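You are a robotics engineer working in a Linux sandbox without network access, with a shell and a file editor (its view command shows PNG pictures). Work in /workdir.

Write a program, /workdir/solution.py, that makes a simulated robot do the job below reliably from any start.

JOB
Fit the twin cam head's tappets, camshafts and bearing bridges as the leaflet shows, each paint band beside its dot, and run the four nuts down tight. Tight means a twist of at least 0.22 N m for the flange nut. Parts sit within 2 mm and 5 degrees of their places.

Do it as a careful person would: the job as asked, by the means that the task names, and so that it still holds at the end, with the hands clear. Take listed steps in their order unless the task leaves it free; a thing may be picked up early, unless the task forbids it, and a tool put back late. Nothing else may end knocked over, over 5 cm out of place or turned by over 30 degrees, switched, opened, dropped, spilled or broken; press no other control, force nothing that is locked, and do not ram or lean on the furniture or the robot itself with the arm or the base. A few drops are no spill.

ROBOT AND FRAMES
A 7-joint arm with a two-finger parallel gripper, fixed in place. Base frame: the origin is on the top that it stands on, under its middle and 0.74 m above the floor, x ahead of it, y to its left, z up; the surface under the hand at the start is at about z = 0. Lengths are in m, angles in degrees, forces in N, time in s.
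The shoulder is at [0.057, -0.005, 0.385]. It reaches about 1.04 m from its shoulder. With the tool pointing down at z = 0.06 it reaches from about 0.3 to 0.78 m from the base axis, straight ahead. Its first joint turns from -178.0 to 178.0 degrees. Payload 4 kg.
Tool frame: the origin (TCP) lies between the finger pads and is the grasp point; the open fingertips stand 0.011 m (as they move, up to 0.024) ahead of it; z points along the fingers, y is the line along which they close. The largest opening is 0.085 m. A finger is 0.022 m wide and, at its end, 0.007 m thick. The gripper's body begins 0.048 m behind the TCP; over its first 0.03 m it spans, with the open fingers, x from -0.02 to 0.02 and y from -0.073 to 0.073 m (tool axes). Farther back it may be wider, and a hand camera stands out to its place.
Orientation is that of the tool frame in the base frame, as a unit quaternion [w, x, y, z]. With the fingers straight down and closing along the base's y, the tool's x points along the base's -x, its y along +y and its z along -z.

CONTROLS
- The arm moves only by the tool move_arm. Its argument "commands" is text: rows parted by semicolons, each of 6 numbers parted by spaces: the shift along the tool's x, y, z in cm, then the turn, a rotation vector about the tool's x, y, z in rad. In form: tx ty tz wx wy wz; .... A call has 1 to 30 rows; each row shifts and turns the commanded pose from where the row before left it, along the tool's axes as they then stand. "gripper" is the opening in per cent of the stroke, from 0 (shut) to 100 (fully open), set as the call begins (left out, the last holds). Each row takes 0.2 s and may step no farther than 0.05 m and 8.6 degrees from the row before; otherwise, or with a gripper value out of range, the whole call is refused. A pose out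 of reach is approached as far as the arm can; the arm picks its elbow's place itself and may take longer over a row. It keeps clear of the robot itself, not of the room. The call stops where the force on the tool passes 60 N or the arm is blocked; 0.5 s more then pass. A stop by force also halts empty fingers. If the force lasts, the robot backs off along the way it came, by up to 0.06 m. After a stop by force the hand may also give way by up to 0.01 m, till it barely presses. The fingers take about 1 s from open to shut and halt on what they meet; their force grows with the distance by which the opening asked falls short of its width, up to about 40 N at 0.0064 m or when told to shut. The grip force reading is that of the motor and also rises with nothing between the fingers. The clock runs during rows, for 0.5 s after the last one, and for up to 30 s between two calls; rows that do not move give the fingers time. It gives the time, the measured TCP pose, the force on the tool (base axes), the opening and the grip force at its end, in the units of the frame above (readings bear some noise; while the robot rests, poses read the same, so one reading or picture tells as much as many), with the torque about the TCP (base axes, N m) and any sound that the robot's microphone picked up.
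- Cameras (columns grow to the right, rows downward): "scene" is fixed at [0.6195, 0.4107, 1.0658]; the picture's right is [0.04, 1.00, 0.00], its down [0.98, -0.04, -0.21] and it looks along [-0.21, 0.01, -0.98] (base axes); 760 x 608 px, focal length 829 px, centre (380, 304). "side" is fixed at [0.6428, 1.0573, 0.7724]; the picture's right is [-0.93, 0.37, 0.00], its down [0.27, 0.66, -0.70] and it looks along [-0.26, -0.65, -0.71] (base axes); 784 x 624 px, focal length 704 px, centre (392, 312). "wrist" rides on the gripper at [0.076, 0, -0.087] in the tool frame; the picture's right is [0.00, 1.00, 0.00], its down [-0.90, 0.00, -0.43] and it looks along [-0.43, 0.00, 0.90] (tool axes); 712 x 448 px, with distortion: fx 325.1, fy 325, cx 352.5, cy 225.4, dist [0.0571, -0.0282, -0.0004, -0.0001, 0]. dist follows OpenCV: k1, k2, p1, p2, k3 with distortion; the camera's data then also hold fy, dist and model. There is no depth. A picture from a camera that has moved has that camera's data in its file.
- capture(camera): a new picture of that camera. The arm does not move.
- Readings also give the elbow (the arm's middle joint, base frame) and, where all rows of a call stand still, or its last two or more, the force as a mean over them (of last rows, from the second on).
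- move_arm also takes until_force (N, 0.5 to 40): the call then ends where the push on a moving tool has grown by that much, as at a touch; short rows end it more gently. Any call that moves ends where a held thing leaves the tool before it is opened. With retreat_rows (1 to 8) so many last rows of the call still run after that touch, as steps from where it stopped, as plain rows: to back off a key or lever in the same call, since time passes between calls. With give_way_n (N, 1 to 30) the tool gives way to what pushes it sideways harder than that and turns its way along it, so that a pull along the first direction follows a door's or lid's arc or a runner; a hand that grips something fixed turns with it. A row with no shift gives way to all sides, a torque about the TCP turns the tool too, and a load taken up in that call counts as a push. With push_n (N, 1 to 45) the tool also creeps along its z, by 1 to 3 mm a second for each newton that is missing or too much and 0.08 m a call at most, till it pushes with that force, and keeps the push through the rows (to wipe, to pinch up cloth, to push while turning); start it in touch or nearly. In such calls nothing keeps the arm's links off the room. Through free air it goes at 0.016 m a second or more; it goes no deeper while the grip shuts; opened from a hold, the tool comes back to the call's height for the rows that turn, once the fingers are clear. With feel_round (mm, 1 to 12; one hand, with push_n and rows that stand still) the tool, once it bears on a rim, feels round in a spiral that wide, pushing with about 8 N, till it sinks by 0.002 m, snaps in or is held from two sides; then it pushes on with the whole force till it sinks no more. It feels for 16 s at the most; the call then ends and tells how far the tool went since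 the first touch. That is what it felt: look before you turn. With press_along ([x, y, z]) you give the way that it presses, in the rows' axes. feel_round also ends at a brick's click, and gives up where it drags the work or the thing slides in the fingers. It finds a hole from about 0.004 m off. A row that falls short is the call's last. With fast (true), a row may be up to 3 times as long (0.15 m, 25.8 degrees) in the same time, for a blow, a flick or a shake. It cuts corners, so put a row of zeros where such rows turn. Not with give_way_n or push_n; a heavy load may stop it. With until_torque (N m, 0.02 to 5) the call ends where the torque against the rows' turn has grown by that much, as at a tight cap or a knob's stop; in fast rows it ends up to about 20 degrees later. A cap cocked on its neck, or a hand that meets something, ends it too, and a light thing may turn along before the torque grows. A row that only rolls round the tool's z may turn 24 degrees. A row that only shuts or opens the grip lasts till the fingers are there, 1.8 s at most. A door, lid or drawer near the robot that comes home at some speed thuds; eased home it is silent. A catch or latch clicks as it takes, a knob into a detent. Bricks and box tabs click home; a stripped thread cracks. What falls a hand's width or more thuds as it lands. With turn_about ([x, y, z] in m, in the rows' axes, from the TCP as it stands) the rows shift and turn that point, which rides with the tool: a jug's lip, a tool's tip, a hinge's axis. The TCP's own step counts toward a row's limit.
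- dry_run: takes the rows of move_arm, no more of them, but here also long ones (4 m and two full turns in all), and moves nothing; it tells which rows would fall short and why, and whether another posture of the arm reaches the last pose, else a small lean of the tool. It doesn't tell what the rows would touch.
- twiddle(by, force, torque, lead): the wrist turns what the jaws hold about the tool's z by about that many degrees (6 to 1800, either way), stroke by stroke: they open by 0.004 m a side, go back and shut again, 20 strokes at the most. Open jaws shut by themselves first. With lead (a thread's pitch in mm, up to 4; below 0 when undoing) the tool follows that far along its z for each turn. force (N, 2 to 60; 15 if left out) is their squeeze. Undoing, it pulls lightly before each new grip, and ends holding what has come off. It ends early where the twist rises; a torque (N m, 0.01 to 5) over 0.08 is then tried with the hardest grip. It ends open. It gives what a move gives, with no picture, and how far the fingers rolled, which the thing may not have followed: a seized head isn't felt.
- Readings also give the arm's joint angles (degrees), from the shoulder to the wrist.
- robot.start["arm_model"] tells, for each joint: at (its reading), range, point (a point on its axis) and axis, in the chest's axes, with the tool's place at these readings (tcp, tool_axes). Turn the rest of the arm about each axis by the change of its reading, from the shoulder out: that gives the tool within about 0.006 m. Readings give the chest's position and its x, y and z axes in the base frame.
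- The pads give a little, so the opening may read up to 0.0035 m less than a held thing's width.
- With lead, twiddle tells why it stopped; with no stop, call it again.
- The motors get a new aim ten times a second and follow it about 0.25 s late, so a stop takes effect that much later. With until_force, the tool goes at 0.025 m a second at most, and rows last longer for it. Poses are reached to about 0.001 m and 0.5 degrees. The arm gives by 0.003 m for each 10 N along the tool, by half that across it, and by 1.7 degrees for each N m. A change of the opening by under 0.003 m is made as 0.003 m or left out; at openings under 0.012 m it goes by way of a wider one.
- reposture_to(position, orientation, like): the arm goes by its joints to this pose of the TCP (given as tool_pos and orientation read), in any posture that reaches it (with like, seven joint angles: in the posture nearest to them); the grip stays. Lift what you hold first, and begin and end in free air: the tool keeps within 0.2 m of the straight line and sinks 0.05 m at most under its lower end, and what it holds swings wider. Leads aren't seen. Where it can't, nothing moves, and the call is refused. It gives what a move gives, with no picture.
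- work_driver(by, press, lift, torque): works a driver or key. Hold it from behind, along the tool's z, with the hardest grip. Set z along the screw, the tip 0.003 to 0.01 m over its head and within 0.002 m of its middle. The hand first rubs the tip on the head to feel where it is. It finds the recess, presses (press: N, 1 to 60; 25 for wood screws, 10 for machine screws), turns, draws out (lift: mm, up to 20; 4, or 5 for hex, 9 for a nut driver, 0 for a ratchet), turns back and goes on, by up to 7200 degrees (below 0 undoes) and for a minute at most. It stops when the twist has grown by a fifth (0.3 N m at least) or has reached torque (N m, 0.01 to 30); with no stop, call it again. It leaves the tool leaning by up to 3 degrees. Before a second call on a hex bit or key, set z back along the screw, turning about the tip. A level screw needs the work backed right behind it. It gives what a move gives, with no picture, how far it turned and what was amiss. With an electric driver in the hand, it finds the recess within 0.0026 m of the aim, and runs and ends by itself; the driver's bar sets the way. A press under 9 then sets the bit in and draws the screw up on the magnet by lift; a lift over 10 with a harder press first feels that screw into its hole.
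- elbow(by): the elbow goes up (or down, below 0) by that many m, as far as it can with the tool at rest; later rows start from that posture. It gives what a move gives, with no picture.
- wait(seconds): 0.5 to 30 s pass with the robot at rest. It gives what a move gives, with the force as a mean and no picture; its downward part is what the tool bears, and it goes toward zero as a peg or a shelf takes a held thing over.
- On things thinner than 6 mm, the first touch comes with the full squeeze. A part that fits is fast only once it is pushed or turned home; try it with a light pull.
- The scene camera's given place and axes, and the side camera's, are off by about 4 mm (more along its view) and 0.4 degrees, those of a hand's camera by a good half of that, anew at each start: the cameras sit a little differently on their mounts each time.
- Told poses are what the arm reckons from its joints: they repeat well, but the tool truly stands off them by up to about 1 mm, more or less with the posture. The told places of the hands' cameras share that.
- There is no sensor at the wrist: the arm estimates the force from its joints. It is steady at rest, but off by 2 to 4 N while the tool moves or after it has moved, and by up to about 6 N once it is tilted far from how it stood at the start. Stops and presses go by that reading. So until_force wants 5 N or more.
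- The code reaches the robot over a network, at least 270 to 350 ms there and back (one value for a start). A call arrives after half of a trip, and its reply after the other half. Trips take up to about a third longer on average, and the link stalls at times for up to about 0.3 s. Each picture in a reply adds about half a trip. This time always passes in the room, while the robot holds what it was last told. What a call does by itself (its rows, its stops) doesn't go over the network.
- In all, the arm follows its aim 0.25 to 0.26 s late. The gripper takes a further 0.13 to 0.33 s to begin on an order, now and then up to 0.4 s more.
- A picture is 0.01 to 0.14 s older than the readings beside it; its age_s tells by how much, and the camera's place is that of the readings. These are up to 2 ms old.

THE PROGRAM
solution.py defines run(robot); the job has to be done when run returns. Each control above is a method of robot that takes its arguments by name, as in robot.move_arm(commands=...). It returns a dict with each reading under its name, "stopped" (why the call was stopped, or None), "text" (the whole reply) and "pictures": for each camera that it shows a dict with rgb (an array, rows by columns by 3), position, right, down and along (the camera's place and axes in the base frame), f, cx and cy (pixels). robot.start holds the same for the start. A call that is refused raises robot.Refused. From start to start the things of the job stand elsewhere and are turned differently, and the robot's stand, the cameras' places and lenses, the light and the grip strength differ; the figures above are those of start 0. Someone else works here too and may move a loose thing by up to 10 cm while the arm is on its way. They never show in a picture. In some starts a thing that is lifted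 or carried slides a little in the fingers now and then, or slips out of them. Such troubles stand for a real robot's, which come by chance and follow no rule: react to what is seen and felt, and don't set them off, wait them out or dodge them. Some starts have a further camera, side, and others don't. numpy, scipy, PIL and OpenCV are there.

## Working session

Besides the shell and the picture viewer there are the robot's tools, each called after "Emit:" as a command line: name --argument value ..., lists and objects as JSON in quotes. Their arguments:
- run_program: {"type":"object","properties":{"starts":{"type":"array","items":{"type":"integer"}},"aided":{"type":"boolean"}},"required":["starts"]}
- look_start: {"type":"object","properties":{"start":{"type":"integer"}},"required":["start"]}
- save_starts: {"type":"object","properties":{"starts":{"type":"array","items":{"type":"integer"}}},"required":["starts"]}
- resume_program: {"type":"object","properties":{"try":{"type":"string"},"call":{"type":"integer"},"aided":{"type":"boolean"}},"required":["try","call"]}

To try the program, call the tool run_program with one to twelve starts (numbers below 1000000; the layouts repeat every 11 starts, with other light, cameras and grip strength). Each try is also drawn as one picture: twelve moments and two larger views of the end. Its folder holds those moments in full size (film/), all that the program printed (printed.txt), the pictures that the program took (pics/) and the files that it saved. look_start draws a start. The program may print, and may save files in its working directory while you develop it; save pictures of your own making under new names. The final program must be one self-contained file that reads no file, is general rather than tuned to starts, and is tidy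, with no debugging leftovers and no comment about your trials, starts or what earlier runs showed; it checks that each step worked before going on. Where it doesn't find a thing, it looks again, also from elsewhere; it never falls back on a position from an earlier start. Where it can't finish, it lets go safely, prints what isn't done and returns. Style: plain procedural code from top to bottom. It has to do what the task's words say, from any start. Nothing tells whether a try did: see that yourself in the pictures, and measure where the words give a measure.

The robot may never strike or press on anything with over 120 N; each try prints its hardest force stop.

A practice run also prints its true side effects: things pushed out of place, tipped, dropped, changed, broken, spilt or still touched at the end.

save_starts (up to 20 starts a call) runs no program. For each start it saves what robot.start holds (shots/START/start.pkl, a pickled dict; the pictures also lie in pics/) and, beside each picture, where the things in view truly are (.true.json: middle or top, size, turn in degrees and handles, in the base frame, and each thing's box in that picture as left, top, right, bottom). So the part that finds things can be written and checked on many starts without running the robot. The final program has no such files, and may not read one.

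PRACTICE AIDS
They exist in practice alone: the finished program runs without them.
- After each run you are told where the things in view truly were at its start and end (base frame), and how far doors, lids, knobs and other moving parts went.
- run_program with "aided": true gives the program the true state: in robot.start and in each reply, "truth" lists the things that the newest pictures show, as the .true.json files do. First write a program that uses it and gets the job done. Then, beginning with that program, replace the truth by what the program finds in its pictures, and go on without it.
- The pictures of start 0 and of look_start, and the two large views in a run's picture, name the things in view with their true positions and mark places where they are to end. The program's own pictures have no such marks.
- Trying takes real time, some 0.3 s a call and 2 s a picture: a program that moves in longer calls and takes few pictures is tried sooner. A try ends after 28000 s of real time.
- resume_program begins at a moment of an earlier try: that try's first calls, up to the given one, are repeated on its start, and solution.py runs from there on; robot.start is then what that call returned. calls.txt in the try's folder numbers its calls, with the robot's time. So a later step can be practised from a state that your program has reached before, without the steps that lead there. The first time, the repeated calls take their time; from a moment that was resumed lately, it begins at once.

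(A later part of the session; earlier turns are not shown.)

```bash
cd /workdir && sed -n 520,1100p solution.py
```

```text
    position, axes = eye_of(cam)
    local = (points - position) @ axes
    x, y = np.moveaxis(local[..., :2] / np.maximum(local[..., 2:], 0.005), -1, 0)
    k1, k2, p1, p2, k3 = cam.dist
    r = np.minimum(x * x + y * y, 2.0)
    gain = 1 + r * (k1 + r * (k2 + r * k3))
    bent = np.stack([x * gain + 2 * p1 * x * y + p2 * (r + 2 * x * x),
                     y * gain + 2 * p2 * x * y + p1 * (r + 2 * y * y)], -1)
    return np.clip(bent * cam.focus + cam.centre, -5000, 5000)


def masked(cam, boxes, margin=0.001):
    """The camera's image with NaN wherever it shows one of the boxes."""
    mask = np.zeros(cam.image.shape[:2], np.uint8)
    for pose, half in boxes:
        outline = project(cam, corners_of([(pose, half + margin)]))
        cv2.fillConvexPoly(mask, cv2.convexHull(outline.round().astype(np.int32)), 1)
    return np.where(mask[..., None] > 0, np.float32('nan'), cam.image)


def without(cam, boxes):
    return SimpleNamespace(**{**vars(cam), 'image': masked(cam, boxes)})


def sampled(image, pixels):
    if not pixels.size:
        return np.zeros((*pixels.shape[:-1], 3))
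    grid = pixels.astype(np.float32).reshape(-1, pixels.shape[-2], 2)
    values = cv2.remap(image, grid, None, cv2.INTER_LINEAR, borderMode=cv2.BORDER_CONSTANT, borderValue=(np.nan,) * 3)
    return values.reshape(*pixels.shape[:-1], -1)


def colours(cam, points):
    return sampled(cam.image, project(cam, points))


def tinge(rgb, name):
    """How far the colours lean towards the named one, whatever their brightness."""
    r, g, b = np.moveaxis(rgb, -1, 0)
    lead = {'blue': np.minimum(b - r, 2.5 * (b - g)), 'red': r - np.maximum(g, b), 'green': g - np.maximum(r, 0.85 * b),
            'yellow': np.minimum(r, 1.15 * g) - b, 'brass': 3 * np.clip(g - (r + b) / 2, 0, np.maximum(r - b, 0)),
            'grey': rgb.min(-1) - rgb.max(-1), 'black': 60 + 0 * r}[name]
    return lead / (r + g + b + 30)


def mean_colour(cam, points):
    values = colours(cam, points)
    values = values[np.isfinite(values[:, 0])]
    return np.median(values, 0) if len(values) > len(points) / 3 else np.full(3, np.nan)


# An outline is an array of rows: a point, its normal, its tangent, and the colour step that is
# expected along the normal (zeros where any step will do).
ANY, LIGHTER, BRASS = vec(0, 0, 0), vec(0.58, 0.58, 0.58), vec(0.85, 0.2, -0.5)
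LESS = {'blue': vec(0.75, 0.1, -0.65), 'red': vec(-0.7, 0.55, 0.45)}


def contour(points, normals, tangents, step=ANY):
    return np.stack(np.broadcast_arrays(points, normals, tangents, step), 1)


def circle(centre, radius, count, step=ANY):
    normals = around(0 * UP, 1.0, count)
    return contour(centre + radius * normals, normals, np.cross(UP, normals), step)


def segment(a, b, count, step=ANY):
    tangent = unit(b - a)
    return contour(np.linspace(a, b, count), np.cross(tangent, UP), tangent, step)


def band_colour(kind):
    return 'blue' if kind.startswith('inlet') else 'red'


def is_fitted(x, y):
    return any(norm(place[0][:2] - (x, y)) < 0.002 for _, place in world.fitted)


def head_outline(eye):
    """The head's holes, dots, stud ends and flanks as they show from eye, in the head's frame."""
    pieces = [circle(vec(x, 0, FACE), 0.009, 24, LIGHTER) for x in (-0.0545, 0.0545)]
    for side, colour, bore in ((1, 'blue', 0.01425), (-1, 'red', 0.0122)):
        y = side * CAM_LINE
        pieces.append(circle(vec(-0.012, side * 0.052, FACE), 0.0054, 24, LESS[colour]))
        pieces += [circle(vec(x, side * 0.052, FACE), 0.0044, 20, LIGHTER) for x in (-0.084, 0.084)]
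        pieces += [circle(vec(x, y, TAPPET_TOP), bore - 0.0004, 24) if is_fitted(x, y)
                   else circle(vec(x, y, FACE), bore, 24, LIGHTER) for x in BORES]
        pieces += [circle(vec(x, side * STUD_LINE, STUD_TOP), 0.0039, 16) for x in (-PEDESTAL, PEDESTAL)]
        if side * eye[1] < 0.035:
            pieces.append(segment(vec(-0.09, side * 0.0625, FACE), vec(0.09, side * 0.0625, FACE), 24))
    return np.vstack(pieces)


def camshaft_outline(kind, eye):
    """The shaft's flanks and the band's ends as they show from eye, in the shaft's frame."""
    along, paint = vec(1, 0, 0), LESS[band_colour(kind)]
    facing = unit(eye * [0, 1, 1])
    flank = np.cross(facing, along)
    bulge = 0.01 ** 2 / norm(eye[1:])
    pieces = []
    for side in (-1, 1):
        for a, b, radius in ((0, 0.012, 0.0101), (0.015, 0.026, 0.01), (0.044, 0.065, 0.01), (0.096, 0.11, 0.011)):
            xs = np.arange(a + 0.001, b, 0.002 if radius == 0.01 else 0.001)
            axis = np.outer(np.r_[-xs, xs], along)
            pieces.append(contour(axis + side * radius * flank + bulge * facing, side * flank, along))
        angles = np.linspace(-0.9, 0.9, 14)[:, None]
        radial = np.cos(angles) * facing + np.sin(angles) * flank
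        pieces.append(contour(side * 0.013 * along + 0.01 * radial, side * along, np.cross(along, radial), paint))
    return np.vstack(pieces)


def hidden(eye, points, boxes):
    """Which of the points have one of the boxes between them and the eye."""
    rays = eye - points
    blocked = np.zeros(len(points), bool)
    for (centre, axes), half in boxes:
        start, way = (points + 0.002 * unit(rays) - centre) @ axes, rays @ axes + 1e-12
        one, other = (-half - start) / way, (half - start) / way
        blocked |= np.maximum(np.minimum(one, other).max(1), 0) < np.minimum(np.maximum(one, other).min(1), 1)
    return blocked


def stands_out(view, points, face):
    """Where a face with this normal shows. Bright steel that mirrors the table looks like the table."""
    rays = unit(view.eye - points)
    facing = np.sum(face * rays, 1)
    return (facing > view.dull) | (facing > 0) & ((2 * facing[:, None] * face - rays) @ view.up > 0)


def creases(view, points, tangents, *faces):
    """The points of an edge at which one of the faces that meet there stands out."""
    across = np.cross(tangents, unit(view.eye - points))
    shown = np.any([stands_out(view, points, face) for face in faces], 0) if faces else True
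    return contour(points, unit(across), tangents)[shown & (norm(across) > 0.3)]


def straight(view, a, b, *faces):
    return creases(view, np.linspace(a, b, 4 + int(norm(b - a) / 0.002))[1:-1], unit(b - a), *faces)


def rim(view, centre, radius, face, outer=1):
    """The edge of a round end, or with outer = 0 that of a hole in it."""
    radial = around(0 * UP, 1.0, 8 + int(2200 * radius))
    return creases(view, centre + radius * radial, np.cross(UP, radial), face, outer * radial)


def drum(view, radius, top, bottom):
    radial = around(0 * UP, 1.0, 120)
    shown = stands_out(view, radius * radial + (top + bottom) / 2 * UP, radial)
    return [rim(view, top * UP, radius, UP), rim(view, bottom * UP, radius, -UP)] + [
        straight(view, flank + top * UP, flank + bottom * UP) for flank in radius * radial[shown != np.roll(shown, 1)]]


def bridge_edges(view):
    pieces = []
    for along in (EYE[0], -EYE[0]):
        for face, z in ((UP, 0 * UP), (-UP, -0.018 * UP)):
            pieces.append(rim(view, STUD_LINE * along + z, 0.0042, face, 0))
            for x in (0.056,) if face[2] > 0 else (0.056, 0.039, 0.017):
                ends = [x * along + z + side * 0.008 * EYE[1] for side in (-1, 1)]
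                pieces.append(straight(view, *ends, face, along * (x > 0.05)))
        for side in (EYE[1], -EYE[1]):
            bends = [x * along + 0.008 * side + z * UP for x, z in
                     ((0, 0), (0.056, 0), (0.056, -0.018), (0.039, -0.018), (0.017, -0.018), (0, -0.018))]
            pieces += [straight(view, *bends[k:k + 2], side, face)
                       for k, face in ((0, UP), (1, along), (2, -UP), (4, -UP))]
            radial = around(0 * UP, 1.0, 32)[1:16][:, [0, 2, 1]]
            arch = CAM_LINE * along + 0.008 * side - 0.018 * UP + 0.011 * radial
            pieces.append(creases(view, arch, np.cross(side, radial), side, -radial))
    return pieces


def nut_edges(view):
    corners, flats = around(0 * UP, 0.0075, 6), around(0 * UP, 1.0, 12)[1::2]
    hexagon = [rim(view, 0 * UP, 0.0042, UP, 0)]
    for k in range(6):
        a, b, foot = corners[k - 1], corners[k], -0.0066 * UP
        hexagon += [straight(view, a, b, UP, flats[k - 1]), straight(view, a + foot, b + foot, flats[k - 1]),
                    straight(view, b, b + foot, flats[k - 1], flats[k])]
    flange = [rim(view, -0.0068 * UP, 0.0087, UP), rim(view, -NUT_HEIGHT * UP, 0.0087, -UP),
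              rim(view, -NUT_HEIGHT * UP, 0.0042, -UP, 0)]
    pieces = []
    for rows, z, radius in ((np.vstack(hexagon), -0.0074, 0.009), (np.vstack(flange), -0.001, 0.0071)):
        share = (z - rows[:, 0, 2]) / (view.eye[2] - rows[:, 0, 2])
        crossing = rows[:, 0] + share[:, None] * (view.eye - rows[:, 0])
        pieces.append(rows[(share < 0) | (norm(crossing[:, :2]) > radius)])
    return pieces


def lobe_edges(view):
    """Each lobe is a base circle and a nose circle with straight flanks between them."""
    flank = np.cross(unit(view.eye * [0, 1, 1]), EYE[0])
    angles = np.r_[np.linspace(-60, 60, 9), [60] * 5, np.linspace(60, 300, 30), [300] * 5] * DEG
    shares = np.r_[[1] * 9, np.linspace(1, 0, 7)[1:-1], [0] * 30, np.linspace(0, 1, 7)[1:-1]][:, None]
    pieces = []
    for x in BORES:
        radial = np.sign(x) * np.c_[0 * angles, np.cos(angles), np.sin(angles)]
        profile = x * EYE[0] + 0.015 * radial + shares * (0.014 * np.sign(x) * EYE[1] - 0.007 * radial)
        shown = np.sum(radial * unit(view.eye - profile), 1) > 0.15
        for side, way in zip((-0.006 * EYE[0], 0.006 * EYE[0]), (flank, -flank)):
            ridge = profile[np.argmax(profile @ way)]
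            pieces += [straight(view, ridge - side, ridge + side),
                       creases(view, profile[shown] + side, np.cross(EYE[0], radial[shown]))]
    return pieces


def whole_outline(kind, eye, up):
    """A part's edges as they show from eye, however it lies; eye and up are given in its own frame."""
    shape = PARTS[kind].shape
    view = SimpleNamespace(eye=eye, up=up, dull={'exhaust tappet': 0.25, 'nut': 0.5}.get(kind, 1.0))
    if shape == 'tappet':
        return np.vstack(drum(view, PARTS[kind].width / 2 - 0.0001, 0, -0.024))
    if shape == 'bridge':
        return np.vstack(bridge_edges(view))
    if shape == 'camshaft':
        return np.vstack([camshaft_outline(kind, eye)] + lobe_edges(view))
    return np.vstack(nut_edges(view))


def outline_of(kind, pose, cam, whole=False):
    """The edges that the camera should see on a thing at this pose, in the base frame.

    Of an upright part these are only the plainest, unless the whole outline is asked for.
    """
    shape = 'head' if kind == 'head' else PARTS[kind].shape
    eye = compose(inverse(pose), eye_of(cam))[0]
    if whole:
        rows = whole_outline(kind, eye, pose[1][2])
    elif shape == 'head':
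        rows = head_outline(eye)
        boxes = deck_boxes(ORIGIN) + held_boxes(compose(inverse(pose), cam.tool))
        rows = rows[~hidden(eye, rows[:, 0], boxes)]
    elif shape == 'tappet':
        rows = circle(0 * UP, PARTS[kind].width / 2 - 0.0002, 48)
    elif shape == 'nut':
        corners, flange = around(0 * UP, 0.0075, 6), circle(-0.007 * UP, 0.0087, 36, -BRASS)
        flange = flange[(flange[:, 1] @ unit(eye) > -0.1) & (pose[0][2] < 0.03)]
        rows = np.vstack([circle(0 * UP, 0.0042, 24, BRASS), flange] + [
            segment(0.85 * a + 0.15 * b, 0.15 * a + 0.85 * b, 6) for a, b in zip(corners, np.roll(corners, -1, 0))])
    elif shape == 'bridge':
        rows = np.vstack([piece for side in (-1, 1) for piece in (
            circle(vec(side * STUD_LINE, 0, 0), 0.0042, 24),
            segment(side * vec(-0.05, -0.008, 0), side * vec(0.05, -0.008, 0), 30))])
    else:
        rows = camshaft_outline(kind, eye)
    rows[:, :3] = rows[:, :3] @ pose[1].T
    rows[:, 0] += pose[0]
    return rows


def find_edges(cam, rows, span):
    """Search along each normal for its edge.

    Returns the points whose search lay in view, how far off their edges are (in pixels, NaN where
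    there is none), and by how many pixels a shift of the point along each axis would move the edge.
    """
    points, normals, tangents, steps = np.moveaxis(rows, 1, 0)
    rays = points - eye_of(cam)[0]
    across = unit(np.cross(tangents, rays))
    slope = np.sum(across * normals, 1)
    lever = across * (np.sign(slope) * cam.focus[0] / norm(rays))[:, None]
    offsets = np.linspace(-span, span, 21)
    pixels = np.abs(slope) * cam.focus[0] / norm(rays)
    values = colours(cam, points[:, None] + normals[:, None] * offsets[:, None])
    seen = np.isfinite(values).all((1, 2)) & (np.abs(slope) > 0.3)
    if not seen.any():
        return points[seen], np.zeros(0), lever[seen]
    values, steps, pixels = values[seen], steps[seen], pixels[seen]
    spacing = pixels * span / 10
    change = gaussian_filter1d(values, max(0.7 / np.median(spacing), 0.7), axis=1, order=1, mode='nearest')
    strength = np.where(norm(steps)[:, None] > 0, np.sum(change * steps[:, None], 2), norm(change))
    best = np.argmax(strength * (1 - 0.4 * (offsets / span) ** 2), 1)
    index = np.clip(best, 1, 19)
    before, peak, after = (strength[np.arange(len(index)), index + k] for k in (-1, 0, 1))
    place = index - 10 + np.clip(0.5 * (before - after) / np.minimum(before - 2 * peak + after, -1e-6), -2, 2)
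    found = (best > 1) & (best < 19) & (peak / spacing > 4)
    return points[seen], np.where(found, place * spacing, np.nan), lever[seen]


def robust_solve(matrix, misses, limit, prior, offset):
    """Least squares with Tukey's weights; prior and offset hold the unknowns near their first guess."""
    matrix, misses = matrix[np.isfinite(misses)], misses[np.isfinite(misses)]
    step = np.zeros(len(prior))
    for width in limit * vec(3, 2, 1.4, 1, 1):
        weights = np.maximum(1 - ((misses - matrix @ step) / width) ** 2, 0) ** 2
        normal = matrix.T @ (matrix * weights[:, None]) + np.diag(prior ** -2.0)
        step = np.linalg.solve(normal, matrix.T @ (weights * misses) - offset / prior ** 2)
    return step


def freedom(x=0.0, y=0.0, z=0.0, roll=0.0, pitch=0.0, yaw=0.0):
    return np.maximum(vec(x, y, z, roll, pitch, yaw), 1e-7)


FLAT = freedom(x=0.01, y=0.01, yaw=0.1)


def fit(kind, pose, cams, free=FLAT, spans=(0.004, 0.002, 0.0012), frame=None, whole=False):
    """Pull a thing's outline onto the edges in the pictures, as far as free allows along frame's axes."""
    frame = pose[1] if frame is None else frame
    total = np.zeros(6)
    for span in spans:
        found = [find_edges(cam, outline_of(kind, pose, cam, whole), span) for cam in cams]
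        points, misses, levers = (np.concatenate(column) for column in zip(*found))
        matrix = np.c_[levers @ frame, np.cross(points - pose[0], levers) @ frame]
        step = robust_solve(matrix, misses, max(600 * span, 1.2), free, total)
        pose = pose[0] + frame @ step[:3], turned(frame @ step[3:]) @ pose[1]
        total += step
    agree = np.abs(np.nan_to_num(misses, nan=9) - matrix @ step) < 1.0
    return SimpleNamespace(kind=kind, pose=pose, shift=total, count=agree.sum(), share=agree.sum() / max(len(agree), 1),
                           match=edge_match(kind, pose, cams[-1]), stray=False)


def calibrate(head, cams):
    """Refine the hand camera's mounting and the head's pose together, from views turned differently."""
    prior = np.r_[0.01, 0.01, 0.1, 0.003, 0.003, 0.007, [0.4 * DEG] * 3]
    total = np.zeros(9)
    for span in (0.007, 0.005, 0.003, 0.002, 0.0015, 0.0012):
        rows, misses = [], []
        for cam in cams:
            points, miss, levers = find_edges(cam, outline_of('head', head, cam), span)
            eye, axes = eye_of(cam)
            rows.append(np.c_[levers[:, :2], np.cross(points - head[0], levers)[:, 2],
                              -levers @ axes, -np.cross(points - eye, levers) @ axes])
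            misses.append(miss)
        step = robust_solve(np.vstack(rows), np.concatenate(misses), max(900 * span, 1.2), prior, total)
        head = head[0] + vec(*step[:2], 0), head[1] @ spin(step[2])
        world.mount = compose(world.mount, (step[3:6], turned(step[6:])))
        total += step
    return head


def plan_view(cam, centre, half, cell):
    """The picture as it would look from straight above the level of centre, and each cell's place."""
    steps = np.arange(-half, half, cell)
    places = centre + np.stack(np.meshgrid(steps, steps, [0.0]), -1)[:, :, 0]
    return colours(cam, places), places


def peaks(score, least, apart, most):
    """Indices of the highest local maxima of a score map."""
    score = np.nan_to_num(score).astype(np.float32)
    size = 2 * int(apart) + 1
    rows, columns = np.nonzero((score >= cv2.dilate(score, np.ones((size, size), np.uint8))) & (score > least))
    order = np.argsort(-score[rows, columns])[:most]
    return list(zip(rows[order], columns[order]))


def paint_spots(flat, places, colour, radius, least, most=10):
    """The middles of patches of this colour and size that stand out from what is around them."""
    cell = places[0, 1, 0] - places[0, 0, 0]
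    amount = np.nan_to_num(tinge(flat, colour)).astype(np.float32)
    score = cv2.GaussianBlur(amount, None, 0.55 * radius / cell) - cv2.GaussianBlur(amount, None, 1.6 * radius / cell)
    return [places[index] for index in peaks(score, least, radius / cell, most)]


def edge_field(image):
    """Each pixel's direction of change as a complex number of twice its angle, of size 1 at a clear edge."""
    smooth = cv2.GaussianBlur(image, None, 0.8)
    slope = (cv2.Sobel(smooth, -1, 1, 0) + 1j * cv2.Sobel(smooth, -1, 0, 1)) / 8
    return ((slope ** 2).sum(2) / ((np.abs(slope) ** 2).sum(2) + 3.0 ** 2)).astype(np.complex64)


def round_spots(flat, places, radius, least, most):
    """The middles of circles of this radius, from the directions of the edges around them."""
    cell = places[0, 1, 0] - places[0, 0, 0]
    field = np.nan_to_num(edge_field(flat))
    steps = np.arange(-int(radius / cell) - 3, int(radius / cell) + 4)
    grid = steps + 1j * steps[:, None]
    ring = np.exp(-0.5 * ((np.abs(grid) - radius / cell) / 0.7) ** 2)
    kernel = ring * np.exp(2j * np.angle(grid)) / ring.sum()
    score = sum(cv2.filter2D(side(field).astype(np.float32), -1, side(kernel)) for side in (np.real, np.imag))
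    return [places[index] for index in peaks(score, least, radius / cell / 2, most)]


def edge_match(kind, pose, cam, width=0.0009):
    """How well the picture's colour steps line up with the outline at this pose, from 0 to 1."""
    points, normals, tangents, _ = np.moveaxis(outline_of(kind, pose, cam), 1, 0)
    a, b, c, d = colours(cam, points + width * np.stack([normals, -normals, tangents, -tangents]))
    across, along = norm(a - b), norm(c - d)
    scores = np.maximum(across - along, 0) / (across + 15)
    return np.nansum(scores) / max(np.isfinite(scores).sum(), 24)


def head_in(cam, centre, half):
    """The head's pose from its two dots and its holes, or None."""
    flat, places = plan_view(cam, vec(*centre[:2], FACE), half, 0.001 if half < 0.35 else 0.002)
    best, free = None, freedom(x=0.01, y=0.01, z=0.008, yaw=0.1)
    reds = paint_spots(flat, places, 'red', 0.0055, 0.03, 30)
    for blue in paint_spots(flat, places, 'blue', 0.0055, 0.03, 40):
        for red in reds:
            if abs(norm(blue - red) - 0.104) < 0.008:
                axes = spin(heading(blue - red) - np.pi / 2)
                pose = (blue + red) / 2 - axes @ vec(-0.012, 0, FACE), axes
                found = fit('head', pose, [cam], free, (0.005, 0.004, 0.003, 0.002))
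                if found.count > 50 and found.match > 0.4 and (best is None or found.count > best.count):
                    best = found
    return best and at_height(best.pose, 0)


def tray_in(flats, places, colour):
    """The floor of the tray of this colour as a box, from plan views of the table, or None."""
    cell = places[0, 1, 0] - places[0, 0, 0]
    mask = np.any([tinge(flat, colour) > (0.14 if colour == 'blue' else 0.07) for flat in flats], 0)
    mask &= norm(places - SHOULDER * [1, 1, 0]) < 0.98
    mask = cv2.morphologyEx(mask.astype(np.uint8), cv2.MORPH_CLOSE, np.ones((9, 9), np.uint8))
    best, floor = 0.012, None
    for patch in cv2.findContours(mask, cv2.RETR_EXTERNAL, cv2.CHAIN_APPROX_SIMPLE)[0]:
        middle, sides, angle = cv2.minAreaRect(patch)
        area, (x, y) = cv2.contourArea(patch) * cell ** 2, vec(*sides) * cell / 2
        if area > best and max(x, y) < 0.165 and min(x, y) > 0.045:
            pose = vec(*places[0, 0, :2] + cell * vec(*middle), 0), spin(angle * DEG)
            best, floor = area, box(pose, (-x, x), (-y, y), (0, TRAY_FLOOR))
    return floor


def opened(mask, cells):
    """The mask without what is narrower than so many cells."""
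    return cv2.morphologyEx(mask.astype(np.uint8), cv2.MORPH_OPEN, np.ones((cells, cells), np.uint8)) > 0


def bare_in(flats, places):
    """Where plan views show the table's top, whose colour is the commonest round the head."""
    hues = np.array([flat / (flat.sum(2, keepdims=True) + 1) for flat in flats])
    samples = hues[:, norm(places - world.head[0]) < 0.2][:, ::5].reshape(-1, 3)
    samples = samples[np.isfinite(samples[:, 0])]
    table = max(samples[::10], key=lambda hue: np.sum(norm(samples - hue) < 0.03))
    bare = [cv2.medianBlur((norm(hue - table) < 0.055).astype(np.uint8), 3) for hue in hues]
    return np.any([opened(mask, 5) for mask in bare], 0)


def depth_in(mask, cell):
    """How far each cell lies from the edge of the mask."""
    return cell * cv2.distanceTransform(np.pad(mask, 1).astype(np.uint8), cv2.DIST_L2, 5)[1:-1, 1:-1]


def guesses_in(cam, kind, centre, half):
    """Rough poses at which the picture may show a part of this kind."""
    part = PARTS[kind]
    cell = np.clip(0.8 * norm(eye_of(cam)[0] - centre) / cam.focus[0], 0.0005, 0.001)
    proud = 0.008 * UP * (part.shape == 'camshaft')
    flat, places = plan_view(cam, centre + proud, half, cell)
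    if part.shape == 'tappet':
        return [(p, EYE) for p in round_spots(flat, places, part.width / 2, 0.35, 14)]
    if part.shape == 'bridge':
        holes = round_spots(flat, places, 0.0043, 0.35, 24)
        return [((a + b) / 2, spin(heading(a - b))) for k, a in enumerate(holes) for b in holes[:k]
                if abs(norm(a - b) - 2 * STUD_LINE) < 0.005]
    if part.shape == 'nut':
        spots = [p for p in round_spots(flat, places, 0.0043, 0.25, 24)
                 if tinge(mean_colour(cam, around(p, 0.0055)), 'yellow') > 0.03]
        yaws = np.arange(0, 60, 6) * DEG
    else:
        spots = [p - proud for p in paint_spots(flat, places, band_colour(kind), 0.012, 0.08, 4)]
        yaws = np.arange(0, 180, 2) * DEG
    return [max(((p, spin(yaw)) for yaw in yaws), key=lambda pose: edge_match(kind, pose, cam)) for p in spots]


def looks_like(kind, pose, cam):
    """Whether the colours at this pose are those of the part."""
    shape = PARTS[kind].shape
    if shape == 'nut':
        return tinge(mean_colour(cam, around(pose[0], 0.0056)), 'yellow') > 0.02
    if shape == 'camshaft':
        band, bare = (mean_colour(cam, pose[0] + 0.009 * UP + np.outer(xs, pose[1][:, 0]))
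                      for xs in (np.linspace(-0.01, 0.01, 9), vec(-24, -21, -18, 18, 21, 24) / 1000))
        return tinge(band, band_colour(kind)) > 0.12 > tinge(bare, band_colour(kind))
    top = mean_colour(cam, around(pose[0], 0.005 if shape == 'bridge' else 0.008))
    black = kind == 'exhaust tappet'
    limits = {'blue': 0.17 if black else 0.08, 'green': 0.08, 'yellow': 0.1}
    return all(tinge(top, name) < most for name, most in limits.items()) and (black or top.mean() > 70)


def convincing(thing, cam):
    least = 0.33 if PARTS[thing.kind].shape == 'camshaft' else 0.52
    return thing.count > 24 and thing.share > 0.65 and thing.match > least and looks_like(thing.kind, thing.pose, cam)


def sprocket_first(pose, cam):
    """The camshaft's pose with x towards its black sprocket, or None if its ends do not tell."""
    disc = vec(0.124, 0, 0) + around(0 * UP, 0.018, 24)[:, [2, 0, 1]]
    poses = [spun(pose, yaw) for yaw in (0, np.pi)]
    paint = mean_colour(cam, around(pose[0] + 0.009 * UP, 0.004)).max()
    shades = [mean_colour(cam, p + disc[disc[:, 2] > 0] @ axes.T).max() / paint for p, axes in poses]
    one, other = np.nan_to_num(shades, nan=0.27)
    return poses[int(other < one)] if min(one, other) < min(0.75 * max(one, other), 0.271) else None


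def parts_in(cam, kind, centre, half):
    """The parts of this kind that lie within half of centre, at its height."""
    found = [fit(kind, pose, [cam], spans=(0.005, 0.003, 0.002, 0.0015))
             for pose in guesses_in(cam, kind, centre, half)]
    kept = []
    for thing in sorted(found, key=lambda thing: -thing.match):
        if convincing(thing, cam) and all(norm(thing.pose[0] - other.pose[0]) > 0.014 for other in kept):
            if PARTS[kind].shape == 'camshaft':
                thing.pose = sprocket_first(thing.pose, cam)
            if thing.pose:
                kept.append(thing)
    return kept


def driver_in(cam, centre, half):
    """Boxes around the red handle of the nut driver, which stands tall among the parts."""
    flat, places = plan_view(cam, vec(*centre[:2], 0.1), half, 0.002)
    mask = (tinge(flat, 'red') > 0.2).astype(np.uint8)
    boxes = []
    for patch in cv2.findContours(mask, cv2.RETR_EXTERNAL, cv2.CHAIN_APPROX_SIMPLE)[0]:
        (column, row), sides, angle = cv2.minAreaRect(patch)
        if 0.045 < max(sides) * 0.002 < 0.12 and min(sides) * 0.002 > 0.008:
            pose = places[0, 0] + 0.002 * vec(column, row, 0), spin((angle + 90 * (sides[1] > sides[0])) * DEG)
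            boxes += [box(pose, (-0.05, 0.05), (-0.011, 0.011), (-0.015, 0.01)),
                      box(pose, (-0.013, 0.013), (-0.013, 0.013), (-0.1, -0.065))]
    return boxes


HUES = {'inlet tappet': ('grey', -0.11), 'exhaust tappet': ('black', 0.36), 'inlet camshaft': ('blue', 0.14),
        'exhaust camshaft': ('red', 0.14), 'bridge': ('grey', -0.11), 'nut': ('brass', 0.06)}


def likeness(kind, rgb):
    """From -1 to 1, how much the colours are those of the part."""
    name, least = HUES[kind]
    return np.tanh((tinge(rgb, name) - least) / 0.04)


def core_of(kind):
    """Points inside a part, which have its colour from wherever they are seen."""
    shape = PARTS[kind].shape
    if shape == 'tappet':
        return np.vstack([around(z * UP, 0.007, 6) for z in (-0.002, -0.012, -0.022)])
    if shape == 'nut':
        return np.vstack([around(-0.001 * UP, 0.0058, 12), around(-0.007 * UP, 0.007, 12)])
    if shape == 'bridge':
        return np.linspace(-0.052, 0.052, 19)[:, None] * EYE[0] - 0.005 * UP
    return grid_of((0.01, 0.006, 0.006), (0.01, 0.006, 0.006))


def ranked(kind, poses, cams, shifts, whole=False):
    """Each pose moved by that of the shifts at which it suits the pictures' edges and colours best, best first."""
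    maps = [(edge_field(cam.image)[..., None].view(np.float32), likeness(kind, cam.image)) for cam in cams]
    small, level = PARTS[kind].shape in ('tappet', 'nut'), level_at(middle_of(kind, poses[0]))
    dip, results = 0.014 if level > TRAY_RIM else 0.002, []
    for pose in poses:
        moves = shifts(pose) if callable(shifts) else shifts
        total, count = np.zeros((2, 2, len(moves)))
        for cam, (field, like) in zip(cams, maps):
            rows = outline_of(kind, pose, cam, whole)
            if not len(rows):
                continue
            offsets = (project(cam, pose[0] + moves) - project(cam, pose[0]))[:, None].astype(np.float32)
            pixels = project(cam, rows[:, 0])
            way = (project(cam, rows[:, 0] + 0.0005 * rows[:, 2]) - pixels) @ [1, 1j]
            edges = sampled(field, pixels.astype(np.float32) + offsets).view(np.complex64)[..., 0]
            edges = -(edges * (way.conj() / way).astype(np.complex64)).real
            hues = sampled(like, project(cam, pose[0] + core_of(kind) @ pose[1].T) + offsets)[..., 0]
            for k, values in enumerate((edges, hues)):
                total[k] += np.nan_to_num(values).mean(1)
                count[k] += np.isfinite(values).mean(1)
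        edges, hues = total / (count + 0.1 * len(cams))
        score = edges + 0.4 * hues
        if whole:
            over = lowest_of(kind, pose) + moves[:, 2] - small * level
            score = score + 40 * np.minimum(over + dip, 0) - small * np.clip(12 * (over - 0.002), 0, 0.08)
        best = np.argmax(score)
        results.append(SimpleNamespace(score=score[best], edges=edges[best], hue=hues[best],
                                       pose=(pose[0] + moves[best], pose[1])))
    return sorted(results, key=lambda result: -result.score)


def attitudes(kind):
    """The ways in which a part of this kind may come to lie, as far as its outline tells them apart."""
    shape = PARTS[kind].shape
    if shape in ('tappet', 'nut'):
        tilts = vec(0, 25, 50, 75, 100, 125, 150, 180) if shape == 'nut' else vec(0, 25, 45, 65, 90)
        turns = vec(0, 20, 40) if shape == 'nut' else vec(0)
        return [spin(yaw) @ turned([0, tilt, 0]) @ spin(turn) for tilt in tilts * DEG for turn in turns * DEG
                for yaw in np.linspace(0, 2 * np.pi, 1 + int(23 * np.sin(tilt)), endpoint=False)]
    rolls = vec(0, 90, 180, 270) if shape == 'bridge' else vec(0)
    return [spin(yaw) @ turned([0, pitch, 0]) @ turned([roll, 0, 0]) for yaw in np.arange(0, 180, 4) * DEG
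```

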